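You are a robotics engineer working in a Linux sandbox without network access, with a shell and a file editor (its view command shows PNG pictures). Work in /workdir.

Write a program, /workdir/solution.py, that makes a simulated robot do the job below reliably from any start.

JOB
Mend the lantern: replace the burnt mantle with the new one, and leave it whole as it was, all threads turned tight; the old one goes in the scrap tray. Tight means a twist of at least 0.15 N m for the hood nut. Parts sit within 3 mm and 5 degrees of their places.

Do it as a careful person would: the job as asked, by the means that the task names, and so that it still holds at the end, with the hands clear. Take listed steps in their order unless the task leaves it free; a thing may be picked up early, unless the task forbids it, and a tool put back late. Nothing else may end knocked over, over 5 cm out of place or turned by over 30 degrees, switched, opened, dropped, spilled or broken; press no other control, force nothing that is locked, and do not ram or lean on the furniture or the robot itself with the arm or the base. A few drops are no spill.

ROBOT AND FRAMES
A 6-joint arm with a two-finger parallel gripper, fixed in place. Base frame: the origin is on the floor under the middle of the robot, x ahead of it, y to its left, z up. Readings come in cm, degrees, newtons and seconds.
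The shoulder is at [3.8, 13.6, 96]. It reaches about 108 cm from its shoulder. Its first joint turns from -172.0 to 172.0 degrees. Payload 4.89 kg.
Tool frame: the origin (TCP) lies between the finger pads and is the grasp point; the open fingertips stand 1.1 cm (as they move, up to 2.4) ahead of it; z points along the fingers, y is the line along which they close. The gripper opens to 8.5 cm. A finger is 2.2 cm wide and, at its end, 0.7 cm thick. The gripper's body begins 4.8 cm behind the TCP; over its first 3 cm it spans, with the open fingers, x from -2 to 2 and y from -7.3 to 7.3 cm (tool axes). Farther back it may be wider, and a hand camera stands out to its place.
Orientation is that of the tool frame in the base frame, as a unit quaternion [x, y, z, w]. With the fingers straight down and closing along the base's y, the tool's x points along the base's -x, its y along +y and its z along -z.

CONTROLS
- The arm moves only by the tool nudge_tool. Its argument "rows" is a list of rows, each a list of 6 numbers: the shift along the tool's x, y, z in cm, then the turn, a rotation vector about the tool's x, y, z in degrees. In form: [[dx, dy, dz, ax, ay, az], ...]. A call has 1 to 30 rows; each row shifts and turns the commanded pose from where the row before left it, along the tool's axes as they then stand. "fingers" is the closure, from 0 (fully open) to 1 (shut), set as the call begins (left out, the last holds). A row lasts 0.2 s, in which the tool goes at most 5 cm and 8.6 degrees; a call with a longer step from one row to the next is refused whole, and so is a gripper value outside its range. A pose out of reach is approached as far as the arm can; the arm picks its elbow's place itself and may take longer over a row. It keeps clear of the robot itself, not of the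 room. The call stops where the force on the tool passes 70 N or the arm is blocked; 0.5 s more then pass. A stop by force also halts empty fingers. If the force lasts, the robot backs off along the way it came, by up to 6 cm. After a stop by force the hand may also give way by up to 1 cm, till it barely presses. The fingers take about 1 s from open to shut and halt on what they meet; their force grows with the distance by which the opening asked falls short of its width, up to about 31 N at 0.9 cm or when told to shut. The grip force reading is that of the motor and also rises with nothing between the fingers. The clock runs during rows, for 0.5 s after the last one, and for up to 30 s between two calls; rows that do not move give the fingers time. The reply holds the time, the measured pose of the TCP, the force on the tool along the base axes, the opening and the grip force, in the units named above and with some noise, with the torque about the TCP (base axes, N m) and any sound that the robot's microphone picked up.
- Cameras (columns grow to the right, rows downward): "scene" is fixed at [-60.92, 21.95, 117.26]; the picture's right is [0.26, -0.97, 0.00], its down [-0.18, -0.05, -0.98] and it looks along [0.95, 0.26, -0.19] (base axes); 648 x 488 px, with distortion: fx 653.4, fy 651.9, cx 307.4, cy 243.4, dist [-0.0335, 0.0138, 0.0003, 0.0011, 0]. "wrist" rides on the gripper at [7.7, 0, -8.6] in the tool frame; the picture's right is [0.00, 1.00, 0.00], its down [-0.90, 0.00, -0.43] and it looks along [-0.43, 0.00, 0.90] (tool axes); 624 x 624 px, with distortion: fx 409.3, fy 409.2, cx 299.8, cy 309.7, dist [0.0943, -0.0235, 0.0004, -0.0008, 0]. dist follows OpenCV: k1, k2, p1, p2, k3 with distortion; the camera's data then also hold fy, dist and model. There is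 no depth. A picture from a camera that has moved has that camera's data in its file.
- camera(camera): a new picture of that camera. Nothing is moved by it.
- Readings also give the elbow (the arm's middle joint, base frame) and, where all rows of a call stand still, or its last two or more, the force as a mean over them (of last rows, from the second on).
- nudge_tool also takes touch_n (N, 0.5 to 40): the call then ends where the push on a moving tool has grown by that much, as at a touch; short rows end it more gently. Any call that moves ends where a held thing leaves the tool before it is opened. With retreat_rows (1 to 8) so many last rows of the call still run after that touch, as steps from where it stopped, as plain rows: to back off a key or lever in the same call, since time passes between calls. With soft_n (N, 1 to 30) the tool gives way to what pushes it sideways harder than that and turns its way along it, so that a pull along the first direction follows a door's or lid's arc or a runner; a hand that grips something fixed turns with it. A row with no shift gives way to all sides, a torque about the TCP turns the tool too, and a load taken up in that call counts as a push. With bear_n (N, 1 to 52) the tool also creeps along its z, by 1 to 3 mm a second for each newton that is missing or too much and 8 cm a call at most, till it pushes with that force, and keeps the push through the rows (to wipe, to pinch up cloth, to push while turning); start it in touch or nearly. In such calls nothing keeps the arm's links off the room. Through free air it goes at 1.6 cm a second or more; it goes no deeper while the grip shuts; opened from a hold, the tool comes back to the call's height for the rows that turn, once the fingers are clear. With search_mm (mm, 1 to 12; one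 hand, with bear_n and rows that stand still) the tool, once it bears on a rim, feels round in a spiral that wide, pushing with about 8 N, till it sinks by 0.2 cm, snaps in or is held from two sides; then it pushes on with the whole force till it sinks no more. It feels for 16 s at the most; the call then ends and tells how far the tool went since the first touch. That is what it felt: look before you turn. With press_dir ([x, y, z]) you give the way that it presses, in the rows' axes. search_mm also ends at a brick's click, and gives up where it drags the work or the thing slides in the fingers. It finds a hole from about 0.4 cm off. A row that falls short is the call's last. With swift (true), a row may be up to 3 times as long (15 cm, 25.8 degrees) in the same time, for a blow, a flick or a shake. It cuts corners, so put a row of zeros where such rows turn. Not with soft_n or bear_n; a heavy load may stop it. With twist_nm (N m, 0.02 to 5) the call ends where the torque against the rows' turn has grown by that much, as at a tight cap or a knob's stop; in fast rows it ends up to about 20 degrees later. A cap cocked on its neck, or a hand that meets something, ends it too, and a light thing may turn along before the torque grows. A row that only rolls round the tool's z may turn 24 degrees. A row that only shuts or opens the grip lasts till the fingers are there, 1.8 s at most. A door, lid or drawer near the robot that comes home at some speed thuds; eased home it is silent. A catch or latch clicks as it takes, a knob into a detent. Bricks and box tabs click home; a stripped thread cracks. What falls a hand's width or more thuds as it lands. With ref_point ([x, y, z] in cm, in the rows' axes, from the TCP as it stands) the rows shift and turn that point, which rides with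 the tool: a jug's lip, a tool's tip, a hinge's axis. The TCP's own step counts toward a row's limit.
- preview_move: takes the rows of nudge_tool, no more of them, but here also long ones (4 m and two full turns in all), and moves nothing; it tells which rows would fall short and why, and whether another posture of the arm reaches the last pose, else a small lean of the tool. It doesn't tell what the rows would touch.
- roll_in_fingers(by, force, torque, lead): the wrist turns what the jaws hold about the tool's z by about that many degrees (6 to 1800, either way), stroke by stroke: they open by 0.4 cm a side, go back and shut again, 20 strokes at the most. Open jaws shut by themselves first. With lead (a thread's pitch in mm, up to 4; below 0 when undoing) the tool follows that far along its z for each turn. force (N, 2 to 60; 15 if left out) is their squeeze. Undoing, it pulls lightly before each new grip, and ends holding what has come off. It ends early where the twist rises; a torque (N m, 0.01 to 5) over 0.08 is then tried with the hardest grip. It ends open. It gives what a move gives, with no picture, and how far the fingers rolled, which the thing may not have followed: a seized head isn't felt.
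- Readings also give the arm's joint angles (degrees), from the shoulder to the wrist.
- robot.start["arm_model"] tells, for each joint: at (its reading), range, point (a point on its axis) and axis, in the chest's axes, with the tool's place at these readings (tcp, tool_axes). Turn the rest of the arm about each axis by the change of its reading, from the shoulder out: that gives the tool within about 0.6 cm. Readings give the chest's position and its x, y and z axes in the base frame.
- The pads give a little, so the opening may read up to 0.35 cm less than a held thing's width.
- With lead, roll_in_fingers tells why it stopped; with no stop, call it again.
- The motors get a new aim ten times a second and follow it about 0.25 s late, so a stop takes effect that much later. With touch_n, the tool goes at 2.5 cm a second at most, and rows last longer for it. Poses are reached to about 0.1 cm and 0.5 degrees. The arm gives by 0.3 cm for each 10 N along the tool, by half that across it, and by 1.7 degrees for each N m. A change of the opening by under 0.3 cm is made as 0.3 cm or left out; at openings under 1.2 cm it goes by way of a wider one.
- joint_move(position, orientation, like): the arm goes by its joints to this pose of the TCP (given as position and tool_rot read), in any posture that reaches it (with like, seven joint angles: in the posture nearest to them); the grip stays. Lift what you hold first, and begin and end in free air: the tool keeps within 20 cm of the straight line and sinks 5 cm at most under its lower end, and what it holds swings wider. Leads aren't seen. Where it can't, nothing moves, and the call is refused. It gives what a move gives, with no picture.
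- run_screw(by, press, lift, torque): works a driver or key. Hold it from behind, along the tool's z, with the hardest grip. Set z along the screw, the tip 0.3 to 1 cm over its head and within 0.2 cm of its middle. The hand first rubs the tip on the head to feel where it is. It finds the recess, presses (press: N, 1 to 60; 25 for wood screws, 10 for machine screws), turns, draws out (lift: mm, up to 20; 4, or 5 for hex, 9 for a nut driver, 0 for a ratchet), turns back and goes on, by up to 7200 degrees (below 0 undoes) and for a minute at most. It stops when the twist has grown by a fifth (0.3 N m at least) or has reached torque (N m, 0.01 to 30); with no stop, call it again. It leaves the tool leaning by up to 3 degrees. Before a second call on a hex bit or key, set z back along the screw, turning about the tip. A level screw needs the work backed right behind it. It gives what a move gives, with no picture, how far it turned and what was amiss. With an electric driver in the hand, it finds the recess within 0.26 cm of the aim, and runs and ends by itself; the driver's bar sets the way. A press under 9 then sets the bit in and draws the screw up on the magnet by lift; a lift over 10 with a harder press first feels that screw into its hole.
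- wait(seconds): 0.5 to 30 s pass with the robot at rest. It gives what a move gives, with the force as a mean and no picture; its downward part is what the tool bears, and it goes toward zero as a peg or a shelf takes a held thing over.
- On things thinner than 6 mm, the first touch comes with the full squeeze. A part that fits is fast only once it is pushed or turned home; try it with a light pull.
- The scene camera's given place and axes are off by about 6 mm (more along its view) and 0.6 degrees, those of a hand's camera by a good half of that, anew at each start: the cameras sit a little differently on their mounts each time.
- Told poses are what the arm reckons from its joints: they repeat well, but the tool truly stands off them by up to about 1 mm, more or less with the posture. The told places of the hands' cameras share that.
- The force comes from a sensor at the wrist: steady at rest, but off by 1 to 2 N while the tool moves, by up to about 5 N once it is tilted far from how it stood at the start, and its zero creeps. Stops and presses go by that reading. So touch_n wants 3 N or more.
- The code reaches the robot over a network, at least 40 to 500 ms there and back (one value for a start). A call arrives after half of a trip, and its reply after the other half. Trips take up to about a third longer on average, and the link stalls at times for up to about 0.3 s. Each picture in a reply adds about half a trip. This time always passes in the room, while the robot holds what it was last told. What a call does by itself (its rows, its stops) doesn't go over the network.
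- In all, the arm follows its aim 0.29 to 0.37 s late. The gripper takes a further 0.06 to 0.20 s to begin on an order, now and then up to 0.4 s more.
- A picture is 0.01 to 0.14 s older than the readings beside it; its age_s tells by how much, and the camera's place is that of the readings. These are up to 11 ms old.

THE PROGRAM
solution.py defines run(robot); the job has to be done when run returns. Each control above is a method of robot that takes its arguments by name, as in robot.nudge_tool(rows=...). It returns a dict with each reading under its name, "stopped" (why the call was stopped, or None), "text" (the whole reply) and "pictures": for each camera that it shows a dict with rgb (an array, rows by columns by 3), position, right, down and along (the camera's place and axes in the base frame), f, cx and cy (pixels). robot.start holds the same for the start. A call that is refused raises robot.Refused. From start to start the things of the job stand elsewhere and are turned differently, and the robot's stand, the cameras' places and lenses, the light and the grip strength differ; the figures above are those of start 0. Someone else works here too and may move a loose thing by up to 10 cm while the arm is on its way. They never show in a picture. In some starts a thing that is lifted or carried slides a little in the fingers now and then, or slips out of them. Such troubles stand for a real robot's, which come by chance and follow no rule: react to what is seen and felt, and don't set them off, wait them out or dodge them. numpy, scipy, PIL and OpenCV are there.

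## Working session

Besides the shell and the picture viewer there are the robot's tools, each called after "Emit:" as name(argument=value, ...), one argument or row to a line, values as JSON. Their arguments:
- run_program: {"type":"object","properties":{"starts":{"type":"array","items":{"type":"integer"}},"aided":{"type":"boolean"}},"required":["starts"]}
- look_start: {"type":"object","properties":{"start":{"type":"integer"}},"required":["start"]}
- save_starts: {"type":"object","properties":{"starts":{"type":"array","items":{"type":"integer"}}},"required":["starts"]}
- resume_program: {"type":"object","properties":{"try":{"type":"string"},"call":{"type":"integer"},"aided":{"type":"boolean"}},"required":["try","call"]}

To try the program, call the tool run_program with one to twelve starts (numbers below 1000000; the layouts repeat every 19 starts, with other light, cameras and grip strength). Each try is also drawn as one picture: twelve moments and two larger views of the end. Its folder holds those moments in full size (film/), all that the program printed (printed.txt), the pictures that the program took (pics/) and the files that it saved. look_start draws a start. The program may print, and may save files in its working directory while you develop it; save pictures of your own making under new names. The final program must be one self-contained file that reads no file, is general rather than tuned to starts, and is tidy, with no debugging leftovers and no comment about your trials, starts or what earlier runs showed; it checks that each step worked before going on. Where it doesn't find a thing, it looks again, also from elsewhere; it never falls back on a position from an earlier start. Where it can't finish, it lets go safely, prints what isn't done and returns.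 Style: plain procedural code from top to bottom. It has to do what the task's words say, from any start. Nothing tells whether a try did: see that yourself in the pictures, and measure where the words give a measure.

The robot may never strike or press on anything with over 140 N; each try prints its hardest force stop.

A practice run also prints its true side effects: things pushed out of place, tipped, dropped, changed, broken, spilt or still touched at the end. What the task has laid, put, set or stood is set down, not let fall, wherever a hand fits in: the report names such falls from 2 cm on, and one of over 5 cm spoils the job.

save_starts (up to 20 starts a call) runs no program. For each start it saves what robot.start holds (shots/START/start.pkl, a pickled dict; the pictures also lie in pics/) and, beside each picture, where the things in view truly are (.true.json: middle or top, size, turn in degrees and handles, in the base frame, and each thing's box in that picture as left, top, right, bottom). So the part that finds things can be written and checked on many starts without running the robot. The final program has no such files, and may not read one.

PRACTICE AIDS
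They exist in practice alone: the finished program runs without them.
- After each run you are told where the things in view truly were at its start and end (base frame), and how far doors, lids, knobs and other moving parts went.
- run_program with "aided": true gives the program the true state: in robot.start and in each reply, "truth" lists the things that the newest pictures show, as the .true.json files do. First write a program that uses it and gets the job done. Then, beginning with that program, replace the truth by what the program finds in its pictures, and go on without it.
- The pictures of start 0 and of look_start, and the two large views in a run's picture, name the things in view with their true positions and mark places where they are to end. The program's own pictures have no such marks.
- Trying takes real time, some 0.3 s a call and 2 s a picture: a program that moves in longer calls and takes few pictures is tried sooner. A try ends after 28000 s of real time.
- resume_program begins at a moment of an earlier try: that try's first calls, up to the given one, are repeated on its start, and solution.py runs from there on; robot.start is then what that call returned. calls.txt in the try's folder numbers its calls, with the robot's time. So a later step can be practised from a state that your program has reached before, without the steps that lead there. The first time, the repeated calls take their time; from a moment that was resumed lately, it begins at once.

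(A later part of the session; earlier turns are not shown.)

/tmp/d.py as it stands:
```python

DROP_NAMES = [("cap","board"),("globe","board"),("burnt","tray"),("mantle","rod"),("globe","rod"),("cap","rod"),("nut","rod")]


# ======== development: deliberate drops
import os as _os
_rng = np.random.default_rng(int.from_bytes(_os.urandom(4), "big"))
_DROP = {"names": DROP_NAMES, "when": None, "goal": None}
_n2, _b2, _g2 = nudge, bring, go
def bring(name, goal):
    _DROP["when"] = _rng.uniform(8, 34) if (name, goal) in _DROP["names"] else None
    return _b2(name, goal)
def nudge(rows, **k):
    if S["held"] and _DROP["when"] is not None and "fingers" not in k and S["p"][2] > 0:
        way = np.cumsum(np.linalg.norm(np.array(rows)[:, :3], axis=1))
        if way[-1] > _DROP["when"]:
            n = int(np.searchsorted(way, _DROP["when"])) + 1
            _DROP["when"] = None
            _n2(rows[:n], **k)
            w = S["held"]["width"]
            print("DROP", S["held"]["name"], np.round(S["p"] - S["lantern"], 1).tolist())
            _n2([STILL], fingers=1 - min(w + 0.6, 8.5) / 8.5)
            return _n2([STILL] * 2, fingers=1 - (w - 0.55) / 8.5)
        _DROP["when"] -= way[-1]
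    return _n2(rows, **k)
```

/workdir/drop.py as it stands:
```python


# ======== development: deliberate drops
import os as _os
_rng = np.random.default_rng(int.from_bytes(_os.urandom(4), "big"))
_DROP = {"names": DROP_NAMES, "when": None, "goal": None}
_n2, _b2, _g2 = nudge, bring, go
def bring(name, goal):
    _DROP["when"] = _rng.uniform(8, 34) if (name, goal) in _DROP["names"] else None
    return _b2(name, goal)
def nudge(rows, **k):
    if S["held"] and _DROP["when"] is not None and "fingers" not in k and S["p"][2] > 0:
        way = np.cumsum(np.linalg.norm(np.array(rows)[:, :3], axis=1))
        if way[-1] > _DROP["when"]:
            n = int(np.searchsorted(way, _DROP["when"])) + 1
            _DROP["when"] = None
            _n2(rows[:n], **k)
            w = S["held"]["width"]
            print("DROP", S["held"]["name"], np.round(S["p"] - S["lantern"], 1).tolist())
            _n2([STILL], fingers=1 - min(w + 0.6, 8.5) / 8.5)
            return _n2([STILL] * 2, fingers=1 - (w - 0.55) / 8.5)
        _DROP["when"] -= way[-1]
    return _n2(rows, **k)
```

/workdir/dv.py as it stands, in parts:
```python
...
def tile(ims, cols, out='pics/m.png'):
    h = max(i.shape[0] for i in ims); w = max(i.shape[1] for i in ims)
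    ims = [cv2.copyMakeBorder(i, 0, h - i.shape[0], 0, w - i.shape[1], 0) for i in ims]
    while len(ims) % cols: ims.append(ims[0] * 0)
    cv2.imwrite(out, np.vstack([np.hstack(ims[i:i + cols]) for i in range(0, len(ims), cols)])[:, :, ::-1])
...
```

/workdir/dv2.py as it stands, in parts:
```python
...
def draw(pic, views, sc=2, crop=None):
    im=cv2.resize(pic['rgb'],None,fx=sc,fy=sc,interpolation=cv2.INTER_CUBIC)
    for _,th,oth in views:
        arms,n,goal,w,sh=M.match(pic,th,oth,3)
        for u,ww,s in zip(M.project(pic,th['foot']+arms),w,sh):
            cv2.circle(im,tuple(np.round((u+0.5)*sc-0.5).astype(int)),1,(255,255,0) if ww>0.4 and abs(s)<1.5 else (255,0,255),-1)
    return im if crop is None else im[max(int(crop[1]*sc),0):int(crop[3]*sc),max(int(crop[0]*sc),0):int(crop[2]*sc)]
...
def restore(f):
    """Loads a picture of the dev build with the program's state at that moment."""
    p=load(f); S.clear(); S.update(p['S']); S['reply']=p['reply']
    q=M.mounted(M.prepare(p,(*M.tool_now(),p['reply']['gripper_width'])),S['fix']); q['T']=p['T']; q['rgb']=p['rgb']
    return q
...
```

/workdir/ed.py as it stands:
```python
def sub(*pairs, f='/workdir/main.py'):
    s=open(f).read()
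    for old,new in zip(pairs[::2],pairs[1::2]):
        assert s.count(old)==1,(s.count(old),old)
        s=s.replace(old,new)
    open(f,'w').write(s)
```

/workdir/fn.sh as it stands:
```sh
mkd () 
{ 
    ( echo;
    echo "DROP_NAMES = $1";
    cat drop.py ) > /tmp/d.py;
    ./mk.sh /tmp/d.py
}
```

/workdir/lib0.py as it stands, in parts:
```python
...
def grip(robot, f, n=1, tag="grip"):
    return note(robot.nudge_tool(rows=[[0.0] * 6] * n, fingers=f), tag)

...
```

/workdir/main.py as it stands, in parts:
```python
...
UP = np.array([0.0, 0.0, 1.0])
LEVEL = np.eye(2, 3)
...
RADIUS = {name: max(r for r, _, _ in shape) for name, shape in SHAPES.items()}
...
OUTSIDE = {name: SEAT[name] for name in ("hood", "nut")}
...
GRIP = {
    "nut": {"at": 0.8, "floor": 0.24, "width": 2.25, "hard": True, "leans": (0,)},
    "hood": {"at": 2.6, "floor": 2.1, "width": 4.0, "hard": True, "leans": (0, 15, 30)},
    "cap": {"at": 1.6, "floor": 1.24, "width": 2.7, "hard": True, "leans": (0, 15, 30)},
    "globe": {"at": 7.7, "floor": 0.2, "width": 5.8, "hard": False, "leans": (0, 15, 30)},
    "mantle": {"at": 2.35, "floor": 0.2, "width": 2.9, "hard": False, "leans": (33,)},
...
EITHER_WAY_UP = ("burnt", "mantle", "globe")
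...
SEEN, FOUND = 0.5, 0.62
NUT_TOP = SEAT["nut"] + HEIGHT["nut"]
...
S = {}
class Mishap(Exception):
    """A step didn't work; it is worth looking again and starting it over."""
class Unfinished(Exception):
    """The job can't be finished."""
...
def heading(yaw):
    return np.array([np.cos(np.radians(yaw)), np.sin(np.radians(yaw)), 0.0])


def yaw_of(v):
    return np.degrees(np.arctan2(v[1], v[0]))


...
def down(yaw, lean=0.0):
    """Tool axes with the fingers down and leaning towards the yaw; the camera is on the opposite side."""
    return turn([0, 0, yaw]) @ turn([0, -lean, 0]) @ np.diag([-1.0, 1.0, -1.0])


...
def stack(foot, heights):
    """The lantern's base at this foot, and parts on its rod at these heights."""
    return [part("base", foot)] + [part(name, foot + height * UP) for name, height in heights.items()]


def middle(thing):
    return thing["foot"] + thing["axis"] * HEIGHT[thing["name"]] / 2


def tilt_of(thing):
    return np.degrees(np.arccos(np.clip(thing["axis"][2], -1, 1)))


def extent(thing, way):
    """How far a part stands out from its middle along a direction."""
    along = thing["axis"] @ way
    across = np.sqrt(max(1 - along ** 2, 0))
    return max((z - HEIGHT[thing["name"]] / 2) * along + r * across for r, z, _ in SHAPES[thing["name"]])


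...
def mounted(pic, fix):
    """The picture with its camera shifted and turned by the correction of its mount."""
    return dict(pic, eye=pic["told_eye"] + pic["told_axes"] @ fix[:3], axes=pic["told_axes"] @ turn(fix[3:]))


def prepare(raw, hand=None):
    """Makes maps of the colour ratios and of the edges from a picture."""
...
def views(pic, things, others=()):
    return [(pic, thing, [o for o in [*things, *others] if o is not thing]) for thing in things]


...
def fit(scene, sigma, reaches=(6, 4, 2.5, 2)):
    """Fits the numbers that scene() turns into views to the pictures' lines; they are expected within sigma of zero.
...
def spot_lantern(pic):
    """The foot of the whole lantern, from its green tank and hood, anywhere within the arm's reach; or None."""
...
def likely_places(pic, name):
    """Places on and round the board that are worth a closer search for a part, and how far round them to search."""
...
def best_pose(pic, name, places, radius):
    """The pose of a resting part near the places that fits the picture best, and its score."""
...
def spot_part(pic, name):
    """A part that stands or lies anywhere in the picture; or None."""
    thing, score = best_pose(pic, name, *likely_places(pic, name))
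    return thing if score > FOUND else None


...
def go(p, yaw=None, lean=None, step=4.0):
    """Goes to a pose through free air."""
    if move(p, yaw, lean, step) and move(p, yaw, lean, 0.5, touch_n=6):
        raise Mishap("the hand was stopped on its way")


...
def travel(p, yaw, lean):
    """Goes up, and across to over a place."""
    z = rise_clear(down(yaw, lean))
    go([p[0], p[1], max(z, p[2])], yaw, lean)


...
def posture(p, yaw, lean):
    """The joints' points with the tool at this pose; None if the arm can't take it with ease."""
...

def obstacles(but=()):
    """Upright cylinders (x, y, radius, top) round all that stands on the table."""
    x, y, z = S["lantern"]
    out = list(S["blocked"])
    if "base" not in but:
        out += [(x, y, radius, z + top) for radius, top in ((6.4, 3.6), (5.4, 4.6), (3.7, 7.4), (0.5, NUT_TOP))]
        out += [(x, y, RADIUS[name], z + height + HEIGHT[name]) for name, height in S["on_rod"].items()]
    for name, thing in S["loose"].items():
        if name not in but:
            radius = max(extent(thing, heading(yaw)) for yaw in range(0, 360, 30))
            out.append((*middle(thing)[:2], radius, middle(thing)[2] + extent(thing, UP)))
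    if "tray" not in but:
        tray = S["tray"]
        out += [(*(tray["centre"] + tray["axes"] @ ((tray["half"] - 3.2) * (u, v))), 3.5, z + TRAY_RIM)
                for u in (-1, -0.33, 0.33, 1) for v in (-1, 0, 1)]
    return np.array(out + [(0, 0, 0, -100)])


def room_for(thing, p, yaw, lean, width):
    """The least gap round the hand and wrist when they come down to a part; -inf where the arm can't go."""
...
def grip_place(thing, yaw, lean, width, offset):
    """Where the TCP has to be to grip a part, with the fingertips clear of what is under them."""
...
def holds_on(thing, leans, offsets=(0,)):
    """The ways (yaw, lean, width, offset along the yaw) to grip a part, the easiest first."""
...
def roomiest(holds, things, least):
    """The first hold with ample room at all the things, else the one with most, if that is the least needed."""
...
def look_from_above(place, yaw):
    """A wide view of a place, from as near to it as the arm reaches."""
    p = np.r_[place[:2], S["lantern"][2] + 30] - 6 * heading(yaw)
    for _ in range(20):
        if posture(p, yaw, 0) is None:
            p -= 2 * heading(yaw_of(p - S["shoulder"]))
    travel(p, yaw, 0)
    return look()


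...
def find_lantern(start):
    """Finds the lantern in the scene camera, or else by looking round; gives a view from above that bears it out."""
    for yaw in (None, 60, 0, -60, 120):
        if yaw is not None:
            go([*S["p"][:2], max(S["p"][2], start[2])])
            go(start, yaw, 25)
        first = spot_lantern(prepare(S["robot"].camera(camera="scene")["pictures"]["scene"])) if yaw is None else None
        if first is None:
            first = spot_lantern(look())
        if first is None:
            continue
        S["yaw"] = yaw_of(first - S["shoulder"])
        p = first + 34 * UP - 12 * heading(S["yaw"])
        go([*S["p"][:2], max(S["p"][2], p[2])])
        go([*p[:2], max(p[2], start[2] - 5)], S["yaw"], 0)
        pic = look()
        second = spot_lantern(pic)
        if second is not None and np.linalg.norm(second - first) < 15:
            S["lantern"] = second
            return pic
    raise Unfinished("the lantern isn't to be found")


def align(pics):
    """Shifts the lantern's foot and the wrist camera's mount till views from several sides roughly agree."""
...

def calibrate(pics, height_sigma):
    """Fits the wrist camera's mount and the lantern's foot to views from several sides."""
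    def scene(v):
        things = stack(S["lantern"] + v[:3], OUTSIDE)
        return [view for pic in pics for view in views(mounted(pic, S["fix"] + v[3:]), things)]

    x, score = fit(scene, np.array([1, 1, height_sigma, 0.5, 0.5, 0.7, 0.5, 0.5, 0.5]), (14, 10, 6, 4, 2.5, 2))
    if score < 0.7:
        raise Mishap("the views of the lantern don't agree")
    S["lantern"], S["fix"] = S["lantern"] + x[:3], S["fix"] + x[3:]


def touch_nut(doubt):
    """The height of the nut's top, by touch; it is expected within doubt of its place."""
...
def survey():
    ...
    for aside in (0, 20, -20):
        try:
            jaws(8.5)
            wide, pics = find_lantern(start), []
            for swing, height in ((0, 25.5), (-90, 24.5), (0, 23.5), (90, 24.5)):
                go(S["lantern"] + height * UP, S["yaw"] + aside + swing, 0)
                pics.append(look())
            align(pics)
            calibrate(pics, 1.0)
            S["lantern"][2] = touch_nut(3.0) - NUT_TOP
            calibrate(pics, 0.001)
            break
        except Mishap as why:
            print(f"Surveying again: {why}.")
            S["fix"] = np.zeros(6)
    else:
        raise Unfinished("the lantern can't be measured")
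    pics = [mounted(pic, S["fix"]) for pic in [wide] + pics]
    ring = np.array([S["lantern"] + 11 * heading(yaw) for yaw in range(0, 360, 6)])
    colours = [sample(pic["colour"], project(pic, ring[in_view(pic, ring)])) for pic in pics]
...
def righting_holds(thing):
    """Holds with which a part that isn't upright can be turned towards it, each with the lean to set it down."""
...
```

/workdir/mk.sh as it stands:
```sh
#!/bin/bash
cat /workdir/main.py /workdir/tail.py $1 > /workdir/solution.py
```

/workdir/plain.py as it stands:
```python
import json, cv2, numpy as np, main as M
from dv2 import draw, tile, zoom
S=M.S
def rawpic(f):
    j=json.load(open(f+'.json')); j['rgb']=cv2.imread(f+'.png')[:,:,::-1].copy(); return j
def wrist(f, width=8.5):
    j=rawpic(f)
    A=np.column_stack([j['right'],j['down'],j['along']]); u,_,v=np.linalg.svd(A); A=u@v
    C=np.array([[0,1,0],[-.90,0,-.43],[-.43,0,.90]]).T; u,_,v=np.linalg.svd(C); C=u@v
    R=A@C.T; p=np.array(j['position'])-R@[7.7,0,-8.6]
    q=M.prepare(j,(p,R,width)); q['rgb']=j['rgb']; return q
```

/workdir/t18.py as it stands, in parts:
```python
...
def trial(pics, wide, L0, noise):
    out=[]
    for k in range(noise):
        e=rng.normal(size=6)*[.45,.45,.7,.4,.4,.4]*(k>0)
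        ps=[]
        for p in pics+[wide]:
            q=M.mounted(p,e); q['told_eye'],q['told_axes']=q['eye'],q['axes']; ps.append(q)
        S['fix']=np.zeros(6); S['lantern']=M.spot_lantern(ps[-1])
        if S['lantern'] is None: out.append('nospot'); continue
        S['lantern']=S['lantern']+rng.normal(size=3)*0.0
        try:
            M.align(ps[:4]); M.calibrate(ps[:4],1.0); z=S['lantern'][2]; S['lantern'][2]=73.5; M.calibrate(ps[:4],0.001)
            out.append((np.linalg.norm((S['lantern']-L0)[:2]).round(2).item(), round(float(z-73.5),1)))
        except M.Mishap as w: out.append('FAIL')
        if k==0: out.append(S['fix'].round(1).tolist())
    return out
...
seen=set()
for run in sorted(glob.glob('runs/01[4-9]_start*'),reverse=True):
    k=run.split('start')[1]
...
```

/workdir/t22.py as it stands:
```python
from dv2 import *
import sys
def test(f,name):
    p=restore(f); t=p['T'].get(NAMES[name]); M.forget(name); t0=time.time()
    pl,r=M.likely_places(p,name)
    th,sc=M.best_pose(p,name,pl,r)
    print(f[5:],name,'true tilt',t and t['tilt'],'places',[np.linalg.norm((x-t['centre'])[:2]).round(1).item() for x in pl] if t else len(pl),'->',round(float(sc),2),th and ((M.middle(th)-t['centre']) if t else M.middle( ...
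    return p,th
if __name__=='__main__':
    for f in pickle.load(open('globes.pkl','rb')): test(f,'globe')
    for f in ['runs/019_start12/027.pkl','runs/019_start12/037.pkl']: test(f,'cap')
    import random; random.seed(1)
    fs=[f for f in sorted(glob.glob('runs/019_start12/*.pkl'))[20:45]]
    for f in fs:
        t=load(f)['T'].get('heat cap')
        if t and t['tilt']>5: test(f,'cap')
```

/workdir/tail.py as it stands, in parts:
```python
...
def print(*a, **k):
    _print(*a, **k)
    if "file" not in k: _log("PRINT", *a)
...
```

```bash
cd /workdir && python3 - <<'E'
from ed import sub
sub('''    return thing, middle(thing) - middle(turned)
''','''    return thing, middle(thing) - middle(turned) + (extent(turned, -UP) - extent(thing, -UP)) * UP
''','''    if tilt_of(thing) < 10:
        pad, floor = thing["foot"] + grip["at"] * UP, thing["foot"][2] + grip["floor"]
''','''    if tilt_of(thing) < TOPPLED:
        pad, floor = thing["foot"] + grip["at"] * thing["axis"], thing["foot"][2] + grip["floor"]
''','''    width = GRIP[name]["width"] if tilt < 10 or name != "cap" else 2 * RADIUS[name]
    if not 10 < tilt < 170:
''','''    width = GRIP[name]["width"] if tilt < TOPPLED or name != "cap" else 2 * RADIUS[name]
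    if not UPRIGHT < tilt < 180 - UPRIGHT:
''','''        if name in ("mantle", "burnt"):
''','''        if name in ("mantle", "burnt") and tilt > TOPPLED:
''','''        if name == "nut":
            ways +=''','''        if name == "nut" and tilt > TOPPLED:
            ways +=''',
'''    lying = 10 < tilt_of(thing) < 170
''','''    lying = UPRIGHT < tilt_of(thing) < 180 - UPRIGHT
''','''    if name == "globe" and tilt_of(thing) < 10:''','''    if name == "globe" and tilt_of(thing) < UPRIGHT:''',
'''        for side, lean, after in ((-1, 33, 33 - swing), (1, 33 - swing, 33)):
            if tilt > 170 or thing["name"] in EITHER_WAY_UP or side * ahead > 0:
''','''        for side, lean, after in ((-1, swing, 0), (1, -swing, 0), (-1, 33, 33 - swing), (1, 33 - swing, 33)):
            if side * ahead > 0 or tilt > (90 if thing["name"] in EITHER_WAY_UP else 180) - UPRIGHT:
''','''    if tilt_of(thing) > 10 and name == "hood":
        raise Unfinished("the hood lies upside down")
    holds = righting_holds(thing) if tilt_of(thing) > 10 else {}
''','''    if tilt_of(thing) > 90 and name == "hood":
        raise Unfinished("the hood lies upside down")
    holds = righting_holds(thing) if tilt_of(thing) > UPRIGHT else {}
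''','''    if tilt_of(thing) > 10:
        return None
''','''    if tilt_of(thing) > UPRIGHT:
        return None
''','''SEEN, FOUND = 0.5, 0.62
''','''SEEN, FOUND = 0.5, 0.62
# Tilts up to which a part counts as standing, and from which on it counts as lying rather than leaning.
UPRIGHT, TOPPLED = 4, 45
''','''def spot_part(pic, name):
    """A part that stands or lies anywhere in the picture; or None."""
    thing, score = best_pose(pic, name, *likely_places(pic, name))
    return thing if score > FOUND else None
''','''def spot_part(pic, name, least):
    """A part that stands or lies anywhere in the picture, if it scores this much; or None."""
    thing, score = best_pose(pic, name, *likely_places(pic, name))
    return thing if score > least else None
''','thing = spot_part(pic, name)','thing = spot_part(pic, name, SEEN)','spot_part(pics[0], "mantle")','spot_part(pics[0], "mantle", FOUND)',
'''    """Opens the fingers and goes straight up."""
''','')
E
cat > t23.py <<'E'
from t22 import *
for f,n in [('runs/019_start12/024.pkl','cap'),('runs/019_start13/044.pkl','globe'),('runs/019_start11/103.pkl','globe')]:
    p,th=test(f,n); S['loose'][n]=th; S['swing']=0; S['held']=None
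    h=M.righting_holds(th)
    for k,v in h.items(): print('  ',np.round(k,1),round(v),round(M.room_for(th,M.grip_place(th,*k),*k[:3]),2))
    print(M.roomiest(h,[th],0.5), M.roomiest(M.holds_on(th, M.ANY_LEAN, (0, -0.6, 0.6)), [th], -0.3))
E
OMP_NUM_THREADS=1 python3 t23.py
```

```text
019_start12/024.pkl cap true tilt 13 places [0.4] -> 0.9 [ 0.  -0.  -0.1] 13 2.3s
   [54.8 12.8  2.7  0. ] 0 0.14
   [54.8 33.   2.7  0. ] 20 0.02
   [234.8 -12.8   2.7   0. ] 0 0.14
   [234.8  20.2   2.7   0. ] 33 0.25
None (np.float64(54.793656812695104), 0, 2.7, -0.6)
019_start13/044.pkl globe true tilt 90 places [0.7, 46.3, 32.9, 38.8, 19.8, 43.0] -> 0.78 [ 0.  -0.1  0.1] 90 1.2s
   [51.2 90.   5.8  0. ] 0 -13.1
   [ 51.2 -90.    5.8   0. ] 0 -inf
   [51.2 33.   5.8  0. ] -57 -0.3
   [ 51.2 -57.    5.8   0. ] 33 -inf
   [231.2  90.    5.8   0. ] 0 -inf
   [231.2 -90.    5.8   0. ] 0 -inf
   [231.2  33.    5.8   0. ] -57 -inf
   [231.2 -57.    5.8   0. ] 33 -1.33
None (np.float64(51.18598078825726), 0, 5.8, 0)
019_start11/103.pkl globe true tilt 90 places [3.5, 32.6, 42.7, 22.5, 21.5, 2.0] -> 0.82 [-0.2  0.1  0.1] 90 0.9s
   [33.2 90.   5.8  0. ] 0 -inf
   [ 33.2 -90.    5.8   0. ] 0 -inf
   [33.2 33.   5.8  0. ] -57 -inf
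   [ 33.2 -57.    5.8   0. ] 33 -inf
   [213.2  90.    5.8   0. ] 0 -inf
   [213.2 -90.    5.8   0. ] 0 -inf
   [213.2  33.    5.8   0. ] -57 -inf
   [213.2 -57.    5.8   0. ] 33 -inf
None None
```

```bash
cd /workdir && . ./fn.sh && mkd '[("nut","board"),("globe","board"),("mantle","rod"),("cap","rod"),("nut","rod")]' && python3 -c "import ast;ast.parse(open('solution.py').read())"
```

```text
(no output)
```

Emit:
run_program(
  starts=[24,15,16,17],
  aided=true,
)

```text
start 24: the program ran to its end; ended at 69 s after 34 calls; force stops 0; side effects: none; picture: runs/021_start24/film.png
truly, at the start (base frame, cm): new mantle middle [25.4, 70.6, 75.8], turned -54.0 degrees; glass globe middle [43.0, 78.5, 84.1], turned 0.0 degrees; lantern hood middle [43.0, 78.5, 90.3], turned 0.0 degrees; hood nut middle [43.0, 78.5, 92.8], turned 0.0 degrees; burnt mantle middle [43.0, 78.5, 83.6], turned 0.0 degrees; scrap top [65.0, 73.5, 73.9], turned 0.0 degrees
truly, at the end (base frame, cm): new mantle middle [25.4, 70.6, 75.8], turned -54.0 degrees; lantern hood middle [43.0, 78.5, 90.3], turned 0.0 degrees; hood nut middle [43.0, 78.5, 92.8], turned 0.0 degrees; scrap top [65.0, 73.5, 73.9], turned 0.0 degrees
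Surveying again: the views of the lantern don't agree.
Stopped: the lantern isn't to be found. Not done: the hood nut to the board, the hood to the board, the heat cap to the board, the globe to the board, the burnt mantle to the tray, the new mantle to the rod, the globe to the rod, the heat cap to the rod, the hood to the rod, the hood nut to the rod.

start 15: the program ran to its end; ended at 608 s after 268 calls; force stops 0; side effects: none; picture: runs/021_start15/film.png
truly, at the start (base frame, cm): new mantle middle [34.5, 61.9, 75.8], turned -171.0 degrees; glass globe middle [48.0, 63.5, 84.1], turned 0.0 degrees; lantern hood middle [48.0, 63.5, 90.3], turned 0.0 degrees; hood nut middle [48.0, 63.5, 92.8], turned 0.0 degrees; burnt mantle middle [48.0, 63.5, 83.6], turned 0.0 degrees; scrap top [70.0, 58.5, 73.9], turned 0.0 degrees
truly, at the end (base frame, cm): new mantle middle [34.5, 61.9, 75.8], turned -171.0 degrees; glass globe middle [42.7, 55.8, 76.4], turned 46.0 degrees; heat cap middle [38.6, 52.8, 74.6], turned 4.0 degrees; lantern hood middle [22.0, 67.6, 75.2], turned 0.0 degrees; hood nut middle [36.1, 71.4, 74.3], turned -11.0 degrees; burnt mantle middle [48.0, 63.5, 83.6], turned 0.0 degrees; scrap top [70.0, 58.5, 73.9], turned 0.0 degrees; lantern base middle [48.0, 63.5, 83.3], turned 0.0 degrees; mending board middle [48.0, 63.5, 72.7], turned 0.0 degrees
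DROP nut [-6.0, 4.0, 23.5]
199 s: starting over with the hood nut: it slipped out of the fingers.
461 s: the hood nut is on the board.
500 s: the hood is on the board.
540 s: the heat cap is on the board.
DROP globe [2.0, -12.0, 23.7]
574 s: starting over with the globe: it slipped out of the fingers.
Stopped: the globe can't be reached. Not done: the globe to the board, the burnt mantle to the tray, the new mantle to the rod, the globe to the rod, the heat cap to the rod, the hood to the rod, the hood nut to the rod.

start 16: the program ran to its end; ended at 382 s after 185 calls; force stops 0; side effects: none; picture: runs/021_start16/film.png
truly, at the start (base frame, cm): new mantle middle [19.6, 67.7, 75.8], turned -175.0 degrees; glass globe middle [43.0, 63.5, 84.1], turned 0.0 degrees; lantern hood middle [43.0, 63.5, 90.3], turned 0.0 degrees; hood nut middle [43.0, 63.5, 92.8], turned 0.0 degrees; burnt mantle middle [43.0, 63.5, 83.6], turned 0.0 degrees; scrap top [65.0, 58.5, 73.9], turned 0.0 degrees; lantern base middle [43.0, 63.5, 83.3], turned 0.0 degrees
truly, at the end (base frame, cm): new mantle middle [19.6, 67.7, 75.8], turned -175.0 degrees; glass globe middle [34.9, 85.6, 74.9], turned -152.0 degrees; heat cap middle [23.0, 53.5, 74.6], turned -8.0 degrees; lantern hood middle [31.1, 71.5, 75.2], turned 0.0 degrees; hood nut middle [30.9, 57.5, 74.3], turned -33.0 degrees; burnt mantle middle [43.0, 63.5, 83.6], turned 0.0 degrees; scrap top [65.0, 58.5, 73.9], turned 0.0 degrees; lantern base middle [43.0, 63.5, 83.3], turned 0.0 degrees; mending board middle [43.0, 63.5, 72.7], turned 0.0 degrees
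DROP nut [-6.0, 3.0, 23.5]
186 s: starting over with the hood nut: it slipped out of the fingers.
253 s: the hood nut is on the board.
289 s: the hood is on the board.
325 s: the heat cap is on the board.
DROP globe [-21.3, 6.7, 29.3]
354 s: starting over with the globe: it slipped out of the fingers.
Stopped: the globe can't be reached. Not done: the globe to the board, the burnt mantle to the tray, the new mantle to the rod, the globe to the rod, the heat cap to the rod, the hood to the rod, the hood nut to the rod.

start 17: the program ran to its end; ended at 475 s after 233 calls; force stops 0; side effects: ln globe broken; picture: runs/021_start17/film.png
truly, at the start (base frame, cm): new mantle middle [15.1, 65.4, 75.8], turned -147.0 degrees; glass globe middle [43.0, 73.5, 84.1], turned 0.0 degrees; heat cap middle [43.0, 73.5, 88.6], turned 0.0 degrees; lantern hood middle [43.0, 73.5, 90.3], turned 0.0 degrees; hood nut middle [43.0, 73.5, 92.8], turned 0.0 degrees; burnt mantle middle [43.0, 73.5, 83.6], turned 0.0 degrees; scrap top [65.0, 68.5, 73.9], turned 0.0 degrees
truly, at the end (base frame, cm): new mantle middle [15.1, 65.4, 75.8], turned -147.0 degrees; glass globe middle [755.0, -537.5, -5996.9], turned -7.0 degrees; heat cap middle [13.0, 75.4, 74.6], turned -7.0 degrees; lantern hood middle [24.9, 77.6, 75.2], turned 0.0 degrees; hood nut middle [31.0, 67.6, 74.3], turned 129.0 degrees; burnt mantle middle [43.0, 73.5, 83.6], turned 0.0 degrees; scrap top [65.0, 68.5, 73.9], turned 0.0 degrees
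DROP nut [-12.0, -6.0, 6.3]
172 s: starting over with the hood nut: it slipped out of the fingers.
252 s: the hood nut is on the board.
285 s: the hood is on the board.
318 s: the heat cap is on the board.
DROP globe [1.5, -9.0, 29.3]
345 s: starting over with the globe: it slipped out of the fingers.
Stopped: the globe isn't to be found. Not done: the globe to the board, the burnt mantle to the tray, the new mantle to the rod, the globe to the rod, the heat cap to the rod, the hood to the rod, the hood nut to the rod.
```

```bash
cd /workdir && cut -c1-170 runs/021_start24/log.txt | grep -v "refit base 3 0.[0-5]" | head -40; echo; for f in runs/*/printed.txt; do awk -v f=$f '/^DROP/{d=1;next} /slipped|lost|Slip/{if(!d)print f": "$0; d=0}' $f; done | cut -c1-150
```

```text
   0.9     refit base 3 0.84 moved [-0.2, -1.62, 6.91] None
   5.8 look 1 find_lantern<survey [38.05, 68.74, 106.16] [65.0, 0.0]
   5.8     refit base 3 0.88 moved [0.11, -0.1, 1.31] ('err', [-0.17, -0.81, 0.88], 'tilt', 0, 0)
   7.6 look 2 survey<run [42.8, 77.73, 99.99] [65.0, 0.0]
  11.2 look 3 survey<run [42.89, 77.68, 98.89] [-25.0, -0.0]
  14.8 look 4 survey<run [42.87, 77.69, 97.85] [65.0, 0.0]
  18.5 look 5 survey<run [42.89, 77.7, 98.82] [155.0, 0.0]
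  18.5     refit base 3 0.9 moved [0.06, 0.02, 0.05] ('err', [-0.11, -0.79, 0.92], 'tilt', 0, 0)
  18.5     refit base 3 0.9 moved [-0.03, 0.03, 0.08] ('err', [-0.79, 0.06, 0.95], 'tilt', 0, 0)
  18.5     refit base 3 0.91 moved [0.03, 0.04, 0.05] ('err', [-0.13, -0.77, 0.92], 'tilt', 0, 0)
  18.5     refit base 3 0.93 moved [0.03, -0.02, 0.04] ('err', [0.7, -0.1, 0.92], 'tilt', 0, 0)
  18.5 calibrate [42.96, 78.48, 75.85] [0.25, 1.23, -0.94, -0.02, -0.01, -0.43]
  38.9   stop stopped in row 28: the force on the tool changed by as much    [42.93, 78.48, 95.98] [-0.1, 0.1, 1.1] 0.01 0.0
  39.9 touch 93.6
  39.9 PRINT Surveying again: the views of the lantern don't agree.
  42.9 look 6 find_lantern<survey [42.93, 78.48, 97.91] [65.0, -0.0]
  46.9   stop None  REACH [42.9, 78.41, 103.05] [0.1, -0.2, -0.7] 0.0 8.47
  50.8 look 7 find_lantern<survey [-7.64, 49.86, 109.23] [60.0, 25.0]
  55.5 look 8 find_lantern<survey [-7.6, 49.89, 109.28] [-0.0, 25.0]
  60.2 look 9 find_lantern<survey [-7.59, 49.9, 109.25] [-60.0, 25.0]
  67.4 look 10 find_lantern<survey [-7.56, 49.89, 109.27] [120.0, 25.0]
  67.4 PRINT Stopped: the lantern isn't to be found. Not done: the hood nut to the board, the hood to the board, the heat cap to the board, the globe to the board, the bu
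  68.7   stop None  REACH [-7.96, 49.06, 109.82] [0.1, 0.1, -0.2] -0.01 8.47

runs/012_start11/printed.txt: ENDED lost
runs/012_start3/printed.txt: ENDED lost
runs/012_start8/printed.txt: ENDED lost
runs/013_start14/printed.txt: ENDED lost
runs/013_start4/printed.txt: ENDED lost
runs/013_start5/printed.txt: ENDED lost
runs/013_start9/printed.txt: ENDED lost
runs/015_start0/printed.txt: 607 s: starting over with the heat cap: it slipped out of the fingers.
runs/020_start35/printed.txt: 239 s: starting over with the heat cap: it slipped out of the fingers.
```

```bash
cd /workdir && for r in 012_start11 012_start3 012_start8 013_start14 013_start4 013_start5 013_start9; do echo $r $(tail -4 runs/$r/printed.txt | cut -c1-130 | tr '\n' '|'); done; python3 - <<'E'
from ed import sub
sub('''    for yaw in (None, 60, 0, -60, 120):
        if yaw is not None:
            go([*S["p"][:2], max(S["p"][2], start[2])])
            go(start, yaw, 25)
        first = spot_lantern(prepare(S["robot"].camera(camera="scene")["pictures"]["scene"])) if yaw is None else None
        if first is None:
''','''    for yaw in (None, 60, 30, 90, 0):
        go([*S["p"][:2], max(S["p"][2], start[2] - 10)])
        if yaw is None:
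            go(start)
        else:
            go([*(S["shoulder"] + 50 * heading(yaw))[:2], start[2]], yaw, 10)
        first = spot_lantern(prepare(S["robot"].camera(camera="scene")["pictures"]["scene"]))
        if first is None or yaw in (30, 90):
''','''        go([*p[:2], max(p[2], start[2] - 5)], S["yaw"], 0)
''','''        go(within_reach([*p[:2], max(p[2], start[2] - 8)], S["yaw"]), S["yaw"], 0)
''','''    p = np.r_[place[:2], S["lantern"][2] + 30] - 6 * heading(yaw)
    for _ in range(20):
        if posture(p, yaw, 0) is None:
            p -= 2 * heading(yaw_of(p - S["shoulder"]))
    travel(p, yaw, 0)
''','''    travel(within_reach(np.r_[place[:2], S["lantern"][2] + 30] - 6 * heading(yaw), yaw), yaw, 0)
''','''def obstacles(but=()):''','''def within_reach(p, yaw):
    """The place, drawn in towards the shoulder till the hand can stand there with its fingers down."""
    p = np.array(p, float)
    for _ in range(20):
        if posture(p, yaw, 0) is not None:
            break
        p -= 2 * heading(yaw_of(p - S["shoulder"]))
    return p


def obstacles(but=()):''',
'''def calibrate(pics, height_sigma):
    """Fits the wrist camera's mount and the lantern's foot to views from several sides."""
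    def scene(v):
        things = stack(S["lantern"] + v[:3], OUTSIDE)
        return [view for pic in pics for view in views(mounted(pic, S["fix"] + v[3:]), things)]

    x, score = fit(scene, np.array([1, 1, height_sigma, 0.5, 0.5, 0.7, 0.5, 0.5, 0.5]), (14, 10, 6, 4, 2.5, 2))
    if score < 0.7:
        raise Mishap("the views of the lantern don't agree")
    S["lantern"], S["fix"] = S["lantern"] + x[:3], S["fix"] + x[3:]
''','''def calibrate(pics):
    """Fits the wrist camera's mount and the lantern's place on the board to views from several sides."""
    def scene(v):
        things = stack(S["lantern"] + v[:2] @ LEVEL, OUTSIDE)
        return [view for pic in pics for view in views(mounted(pic, S["fix"] + v[2:]), things)]

    x, score = fit(scene, np.array([1, 1, 0.5, 0.5, 0.7, 0.5, 0.5, 0.5]), (14, 10, 6, 4, 2.5, 2))
    if score < FOUND:
        raise Mishap("the views of the lantern don't agree")
    S["lantern"], S["fix"] = S["lantern"] + x[:2] @ LEVEL, S["fix"] + x[2:]
''','''            calibrate(pics, 1.0)
            S["lantern"][2] = touch_nut(3.0) - NUT_TOP
            calibrate(pics, 0.001)
''','''            calibrate(pics)
            # The views can't tell a higher lantern from a lower camera; a touch can.
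            rise = (touch_nut(3.0) - NUT_TOP - S["lantern"][2]) * UP
            S["lantern"], S["fix"] = S["lantern"] + rise, S["fix"] + np.r_[rise @ pics[0]["told_axes"], 0, 0, 0]
            calibrate(pics)
''')
sub('''M.align(ps[:4]); M.calibrate(ps[:4],1.0); z=S['lantern'][2]; S['lantern'][2]=73.5; M.calibrate(ps[:4],0.001)''',
'''M.align(ps[:4]); M.calibrate(ps[:4]); z=S['lantern'][2]; rise=(73.5-z)*M.UP; S['lantern']=S['lantern']+rise; S['fix']=S['fix']+np.r_[rise@ps[0]['told_axes'],0,0,0]; M.calibrate(ps[:4])''',"'runs/01[4-9]_start*'","'runs/0[12][14-9]_start*'",f='t18.py')
E
OMP_NUM_THREADS=1 python3 t18.py
```

```text
012_start11 aided1.py drop.py dv.py dv2.py ed.py fix.pkl fix2.pkl fn.sh globes.pkl lib0.py main.py main_ridge.py mk.sh mont.py ov.py pics plain.py prof.py runs shots solution.py start0 t1.py t10.py t11.py t12.py t13.py t14.py t15.py t16.py t17.py t18.py t19.py t2.py t20.py t21.py t22.py t23.py t3.py t4.py t5.py t6.py t7.py t7g.py t8.py t9.py tail.py vis.py LOST heat cap {'name': 'heat cap', 'centre': [13.0, 65.5, 74.6], 'size': [6.0, 6.0, 2.3], 'yaw': 2.0, 'tilt': 0, 'foot_top_z| !! 268.2 [12.92, 65.4, 100.03] 8.53 ['heard: thud']|{'name': 'heat cap', 'centre': [12.9, 65.4, 74.6], 'size': [6.0, 6.0, 2.3], 'yaw': 3.0, 'tilt': 0, 'foot_top_z': [73.5, 75.8]}|ENDED lost|
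012_start3 mantle_over 281.4 off [ 3.38 6.06 25.45] tilt 90 w 1.44 | aided1.py drop.py dv.py dv2.py ed.py fix.pkl fix2.pkl fn.sh globes.pkl lib0.py main.py main_ridge.py mk.sh mont.py ov.py pics plain.py prof.py runs shots solution.py start0 t1.py t10.py t11.py t12.py t13.py t14.py t15.py t16.py t17.py t18.py t19.py t2.py t20.py t21.py t22.py t23.py t3.py t4.py t5.py t6.py t7.py t7g.py t8.py t9.py tail.py vis.py LOST new mantle {'name': 'new mantle', 'centre': [32.7, 75.8, 74.9], 'size': [3.0, 2.9, 4.7], 'yaw': -97.0, 'tilt': 90, 'foo|{'name': 'new mantle', 'centre': [32.7, 75.8, 74.9], 'size': [3.0, 2.9, 4.7], 'yaw': -97.0, 'tilt': 90, 'foot_top_z': [72.9, 77.0]|ENDED lost|
012_start8 aided1.py drop.py dv.py dv2.py ed.py fix.pkl fix2.pkl fn.sh globes.pkl lib0.py main.py main_ridge.py mk.sh mont.py ov.py pics plain.py prof.py runs shots solution.py start0 t1.py t10.py t11.py t12.py t13.py t14.py t15.py t16.py t17.py t18.py t19.py t2.py t20.py t21.py t22.py t23.py t3.py t4.py t5.py t6.py t7.py t7g.py t8.py t9.py tail.py vis.py LOST heat cap {'name': 'heat cap', 'centre': [21.0, 69.5, 74.6], 'size': [6.0, 6.0, 2.3], 'yaw': 3.0, 'tilt': 0, 'foot_top_z| !! 292.4 [20.99, 69.35, 100.02] 8.47 ['heard: thud']|{'name': 'heat cap', 'centre': [21.0, 69.5, 74.6], 'size': [6.0, 6.0, 2.3], 'yaw': 3.0, 'tilt': 0, 'foot_top_z': [73.5, 75.8]}|ENDED lost|
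013_start14 aided1.py drop.py dv.py dv2.py ed.py fix.pkl fix2.pkl fn.sh globes.pkl lib0.py main.py main_ridge.py mk.sh mont.py ov.py pics plain.py prof.py runs shots solution.py start0 t1.py t10.py t11.py t12.py t13.py t14.py t15.py t16.py t17.py t18.py t19.py t2.py t20.py t21.py t22.py t23.py t3.py t4.py t5.py t6.py t7.py t7g.py t8.py t9.py tail.py vis.py LOST mantle_picked new mantle|{'name': 'new mantle', 'centre': [13.6, 51.4, 75.8], 'size': [3.0, 2.9, 4.7], 'yaw': -84.0, 'tilt': 0, 'foot_top_z': [73.5, 78.2]}|{'name': 'new mantle', 'centre': [13.6, 51.4, 75.8], 'size': [3.0, 2.9, 4.7], 'yaw': -84.0, 'tilt': 0, 'foot_top_z': [73.5, 78.2]}|ENDED lost|
013_start4 aided1.py drop.py dv.py dv2.py ed.py fix.pkl fix2.pkl fn.sh globes.pkl lib0.py main.py main_ridge.py mk.sh mont.py ov.py pics plain.py prof.py runs shots solution.py start0 t1.py t10.py t11.py t12.py t13.py t14.py t15.py t16.py t17.py t18.py t19.py t2.py t20.py t21.py t22.py t23.py t3.py t4.py t5.py t6.py t7.py t7g.py t8.py t9.py tail.py vis.py LOST hood_picked lantern hood|{'name': 'lantern hood', 'centre': [18.6, 63.3, 75.2], 'size': [10.0, 10.0, 3.4], 'yaw': -3.0, 'tilt': 0, 'foot_top_z': [73.5, 76.|{'name': 'lantern hood', 'centre': [18.6, 63.3, 75.2], 'size': [10.0, 10.0, 3.4], 'yaw': -3.0, 'tilt': 0, 'foot_top_z': [73.5, 76.|ENDED lost|
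013_start5 aided1.py drop.py dv.py dv2.py ed.py fix.pkl fix2.pkl fn.sh globes.pkl lib0.py main.py main_ridge.py mk.sh mont.py ov.py pics plain.py prof.py runs shots solution.py start0 t1.py t10.py t11.py t12.py t13.py t14.py t15.py t16.py t17.py t18.py t19.py t2.py t20.py t21.py t22.py t23.py t3.py t4.py t5.py t6.py t7.py t7g.py t8.py t9.py tail.py vis.py LOST globe_raised glass globe|{'name': 'glass globe', 'centre': [49.5, 67.8, 77.5], 'size': [5.8, 5.8, 8.0], 'yaw': -1.0, 'tilt': 0, 'foot_top_z': [73.5, 81.5]}|{'name': 'glass globe', 'centre': [49.5, 67.8, 77.5], 'size': [5.8, 5.8, 8.0], 'yaw': -1.0, 'tilt': 0, 'foot_top_z': [73.5, 81.5]}|ENDED lost|
013_start9 aided1.py drop.py dv.py dv2.py ed.py fix.pkl fix2.pkl fn.sh globes.pkl lib0.py main.py main_ridge.py mk.sh mont.py ov.py pics plain.py prof.py runs shots solution.py start0 t1.py t10.py t11.py t12.py t13.py t14.py t15.py t16.py t17.py t18.py t19.py t2.py t20.py t21.py t22.py t23.py t3.py t4.py t5.py t6.py t7.py t7g.py t8.py t9.py tail.py vis.py LOST nut_raised hood nut|{'name': 'hood nut', 'centre': [23.9, 71.6, 74.3], 'size': [2.4, 2.4, 1.6], 'yaw': 138.0, 'tilt': 0, 'foot_top_z': [73.5, 75.1]}|{'name': 'hood nut', 'centre': [23.9, 71.6, 74.3], 'size': [2.4, 2.4, 1.6], 'yaw': 138.0, 'tilt': 0, 'foot_top_z': [73.5, 75.1]}|ENDED lost|
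[(0.04, 1.0), [0.3, 0.2, 1.2, -0.0, -0.2, 0.0], (0.05, 0.7), (0.04, 0.9), (0.04, 0.8), (0.04, 0.6), (0.04, 1.3)] 17.26381826400757
runs/021_start24 [(0.06, 1.0), [0.2, 0.2, 1.2, -0.0, 0.2, -0.9], (0.07, 1.3), (0.06, 1.0), (0.06, 1.4)]
runs/021_start17 [(0.13, 0.1), [0.4, 0.2, 0.1, 0.4, 0.0, 0.3], (0.13, -0.6), (0.13, 0.5), (0.12, -0.6)]
runs/021_start16 [(0.03, 0.2), [0.1, -0.1, 0.2, -0.1, -0.2, -0.2], (0.03, 0.7), (0.03, 0.3), (0.03, -0.9)]
runs/021_start15 [(0.04, -0.1), [0.1, 0.2, 0.1, 0.0, -0.5, 0.2], (0.04, -0.1), (0.04, 0.4), (0.04, -0.9)]
runs/019_start13 [(0.02, -0.2), [0.4, 0.2, -0.2, 0.1, -0.0, -0.4], (0.02, -0.2), (0.02, -0.0), (0.02, -0.7)]
runs/019_start12 [(0.02, -0.0), [-0.2, 0.0, -0.0, 0.3, -0.2, -0.3], (0.02, 0.8), (0.02, -0.6), (0.02, 0.3)]
runs/019_start11 [(0.04, -0.3), [0.1, 0.1, -0.3, 0.1, 0.0, -0.1], (0.04, 0.2), (0.04, 0.2), (0.04, 0.3)]
runs/018_start9 [(0.1, 0.2), [0.1, 0.1, 0.3, -0.1, 0.1, 0.1], (0.1, 0.0), (0.11, 0.6), (0.1, 0.3)]
runs/018_start7 [(0.07, 0.4), [-0.5, 0.0, 0.4, 0.2, 0.2, -0.2], (0.07, 0.3), (0.07, 1.0), (0.07, 1.9)]
runs/018_start10 [(0.03, 0.7), [0.1, -0.2, 0.7, -0.0, 0.1, -0.2], (0.03, 1.2), (0.03, 1.2), (0.03, 0.5)]
runs/017_start5 [(0.14, -1.2), [0.1, 0.5, -1.1, 0.2, -0.3, -0.1], (0.14, -1.0), (0.14, -1.0), (0.14, -1.9)]
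runs/017_start2 [(0.08, -0.2), [-0.5, 0.1, -0.2, -0.0, 0.2, 0.1], (0.08, 0.0), (0.08, -0.4), (0.08, 0.3)]
runs/017_start1 [(0.03, 0.4), [-0.4, 0.2, 0.6, 0.1, -0.2, -0.1], (0.03, 1.9), (0.03, 1.2), (0.03, 0.4)]
runs/016_start8 [(0.1, -0.1), [0.3, -0.1, -0.1, -0.4, 0.0, 0.5], (0.1, -0.6), (0.1, 0.7), (0.1, 0.1)]
runs/016_start6 [(0.07, -0.1), [-0.2, -0.2, -0.2, 0.1, 0.1, -0.6], (0.07, 1.1), (0.07, -0.2), (0.07, 1.5)]
runs/016_start4 [(0.07, 0.1), [-0.1, -0.0, 0.1, -0.1, 0.4, -0.6], (0.07, -1.0), (0.07, -0.2), (0.07, 0.5)]
runs/015_start3 [(0.09, -0.1), [-0.0, -0.0, -0.1, -0.3, 0.5, -0.2], (0.1, -0.4), (0.09, -0.0), (0.09, 1.4)]
runs/015_start0 [(0.04, 0.1), [-0.0, 0.3, 0.3, 0.2, 0.1, -0.4], (0.04, -0.5), (0.04, 0.9), (0.04, -0.3)]
```

```bash
cd /workdir && awk '$1>=195 && $1<=462' runs/021_start15/log.txt | grep -v "refit" | cut -c1-150 | grep -v "look_from_above<lookouts" | head -60; cat > t24.py <<'E'
from dv2 import *
ims=[]
for run in ['runs/021_start15','runs/021_start16']:
    f=sorted(glob.glob(run+'/*.pkl'))[-1]; p=restore(f); t=p['T']['glass globe']
    th,sc=M.best_pose(p,'globe',[np.array(t['centre'])],1.5); S['loose']['globe']=th
    print(f,sc,M.middle(th),t['centre'],S['lantern'],S['shoulder'],S['yaw'])
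    for h in M.holds_on(th,(0,15,30,45,-15,-30),(0,)): 
        print(np.round(h,0)[:2],round(M.room_for(th,M.grip_place(th,*h),*h[:3]),2),end='; ')
    print(); ims.append(draw(p,M.views(p,[th]),1))
tile(ims,2)
E
OMP_NUM_THREADS=1 python3 t24.py
```

```text
 195.7 PRINT DROP nut [-6.0, 4.0, 23.5]
 197.4   stop None THUD  [41.99, 67.46, 97.08] [-0.1, -0.6, -0.6] 0.0 2.83
 199.3 PRINT 199 s: starting over with the hood nut: it slipped out of the fingers.
 214.2 look 9 find<bring [48.09, 63.6, 97.01] [57.0, -0.0]
 220.8 look 11 look_from_above<find [22.45, 83.15, 103.48] [87.0, -0.0]
 227.2 look 12 look_from_above<look_closely [17.45, 83.59, 103.51] [-48.0, 0.0]
 227.2 hold None
 227.2 hold [86.63, 15.0, 2.25, 0.0]
 239.5 look 13 measure<pick [22.96, 90.79, 82.24] [87.0, 15.0]
 245.8 look 14 measure<pick [22.98, 90.78, 74.69] [87.0, 15.0]
 252.2   held nut [-0.01, 0.0, 1.22] [0.26, 0.0, 0.97] 2.35 ('err', [-0.01, -0.01, 0.02], 'tilt', 180, 180)
 255.8 place [-10.0, 10.0, 0.0] 56.63
 268.9   stop stopped in row 15: the force on the tool changed by as much    [37.99, 73.22, 76.31] [-0.1, -0.9, -0.2] 0.03 2.35
 272.9 look 15 measure<set_down [37.77, 73.2, 84.07] [57.0, 15.0]
 272.9 hold [41.63, 33.0, 2.25, -0.56]
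 282.2 look 16 measure<pick [37.12, 72.68, 82.23] [42.0, 33.0]
 287.9 look 17 measure<pick [37.15, 72.71, 76.35] [42.0, 33.0]
 295.8   held nut [-0.39, 0.0, 1.7] [0.55, -0.0, 0.84] 2.23 ('err', [-0.01, -0.01, 0.02], 'tilt', 180, 180)
 299.1 place [-8.0, -10.0, 0.0] 191.63
 316.9   stop stopped in row 17: the force on the tool changed by as much    [38.07, 52.97, 75.89] [1.8, -0.4, 0.4] 0.12 2.23
 320.9 look 18 measure<set_down [38.02, 53.06, 84.12] [191.0, -57.0]
 320.9 hold None
 320.9 hold [12.6, 0.0, 2.25, 0.0]
 334.8 look 19 measure<pick [40.04, 53.39, 82.19] [13.0, 0.0]
 340.6 look 20 measure<pick [39.97, 53.35, 76.07] [13.0, 0.0]
 346.0   held nut [0.79, 0.01, 1.37] [-1.0, -0.01, -0.0] 2.21 ('err', [0.02, -0.1, 0.11], 'tilt', 90, 90)
 349.3 place [-12.0, 8.0, 0.0] -108.37
 364.9   stop stopped in row 15: the force on the tool changed by as much    [36.06, 71.42, 76.09] [0.5, 0.0, -0.3] 0.01 2.21
 368.7 look 21 measure<set_down [35.89, 71.5, 84.19] [-108.0, -0.0]
 368.7 hold [71.46, 33.0, 2.25, -0.95]
 382.6 look 22 measure<pick [35.45, 69.83, 82.15] [71.0, 33.0]
 388.2 look 23 measure<pick [35.49, 69.76, 76.31] [71.0, 33.0]
 396.2   held nut [-1.16, -0.0, 2.63] [0.84, -0.01, -0.55] 2.21 ('err', [-0.04, -0.08, 0.11], 'tilt', 90, 90)
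 399.5 place [-10.0, 10.0, 0.0] 191.63
 415.7   stop stopped in row 14: the force on the tool changed by as much    [36.49, 73.22, 76.0] [1.4, -0.4, 0.7] 0.13 2.21
 419.7 look 24 measure<set_down [36.42, 73.08, 83.74] [192.0, -57.0]
 419.7 hold [86.63, 0.0, 2.25, 0.0]
 431.8 look 25 measure<pick [38.18, 73.41, 82.21] [87.0, -0.0]
 437.6 look 26 measure<pick [38.12, 73.5, 76.08] [87.0, -0.0]
 441.6   held nut [-0.0, 0.0, 2.57] [0.01, -0.0, -1.0] 2.35 ('err', [-0.08, -0.01, 0.02], 'tilt', 0, 0)
 444.9 place [-12.0, 8.0, 0.0] 86.63
 456.9   stop stopped in row 14: the force on the tool changed by as much    [36.04, 71.41, 76.07] [0.2, -0.1, 0.0] 0.01 2.35
 460.9 look 27 measure<set_down [36.04, 71.39, 83.84] [87.0, -0.0]
 460.9 PRINT 461 s: the hood nut is on the board.
 460.9 === done ('nut', 'board')
 460.9 hold [56.63, 0.0, 4.0, 0.0]
runs/021_start15/040.pkl 0.8681318681318682 [42.65 55.82 76.42] [42.7, 55.8, 76.4] [48.02 63.44 73.52] [ 6.01  0.01 96.  ] 56.63376238732126
[135.   0.] -1.1; [-45.   0.] -1.1; [135.  15.] -1.05; [-45.  15.] -1.1; [135.  30.] -0.96; [-45.  30.] -1.1; [135.  45.] -1.06; [-45.  45.] -1.1; [135. -15.] -1.1; [-45. -15.] -1.05; [135. -30.] -1.1; [-45. -30.] -0.96; 
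runs/021_start16/028.pkl 0.7530120481927711 [34.79 85.76 74.94] [34.9, 85.6, 74.9] [42.97 63.49 73.54] [ 6.02 -0.   96.  ] 59.45205735120692
[118.   0.] -inf; [-62.   0.] -inf; [118.  15.] -1.76; [-62.  15.] -inf; [118.  30.] -1.72; [-62.  30.] -inf; [118.  45.] -4.61; [-62.  45.] -inf; [118. -15.] -inf; [-62. -15.] -1.76; [118. -30.] -inf; [-62. -30.] -1.72; 
```

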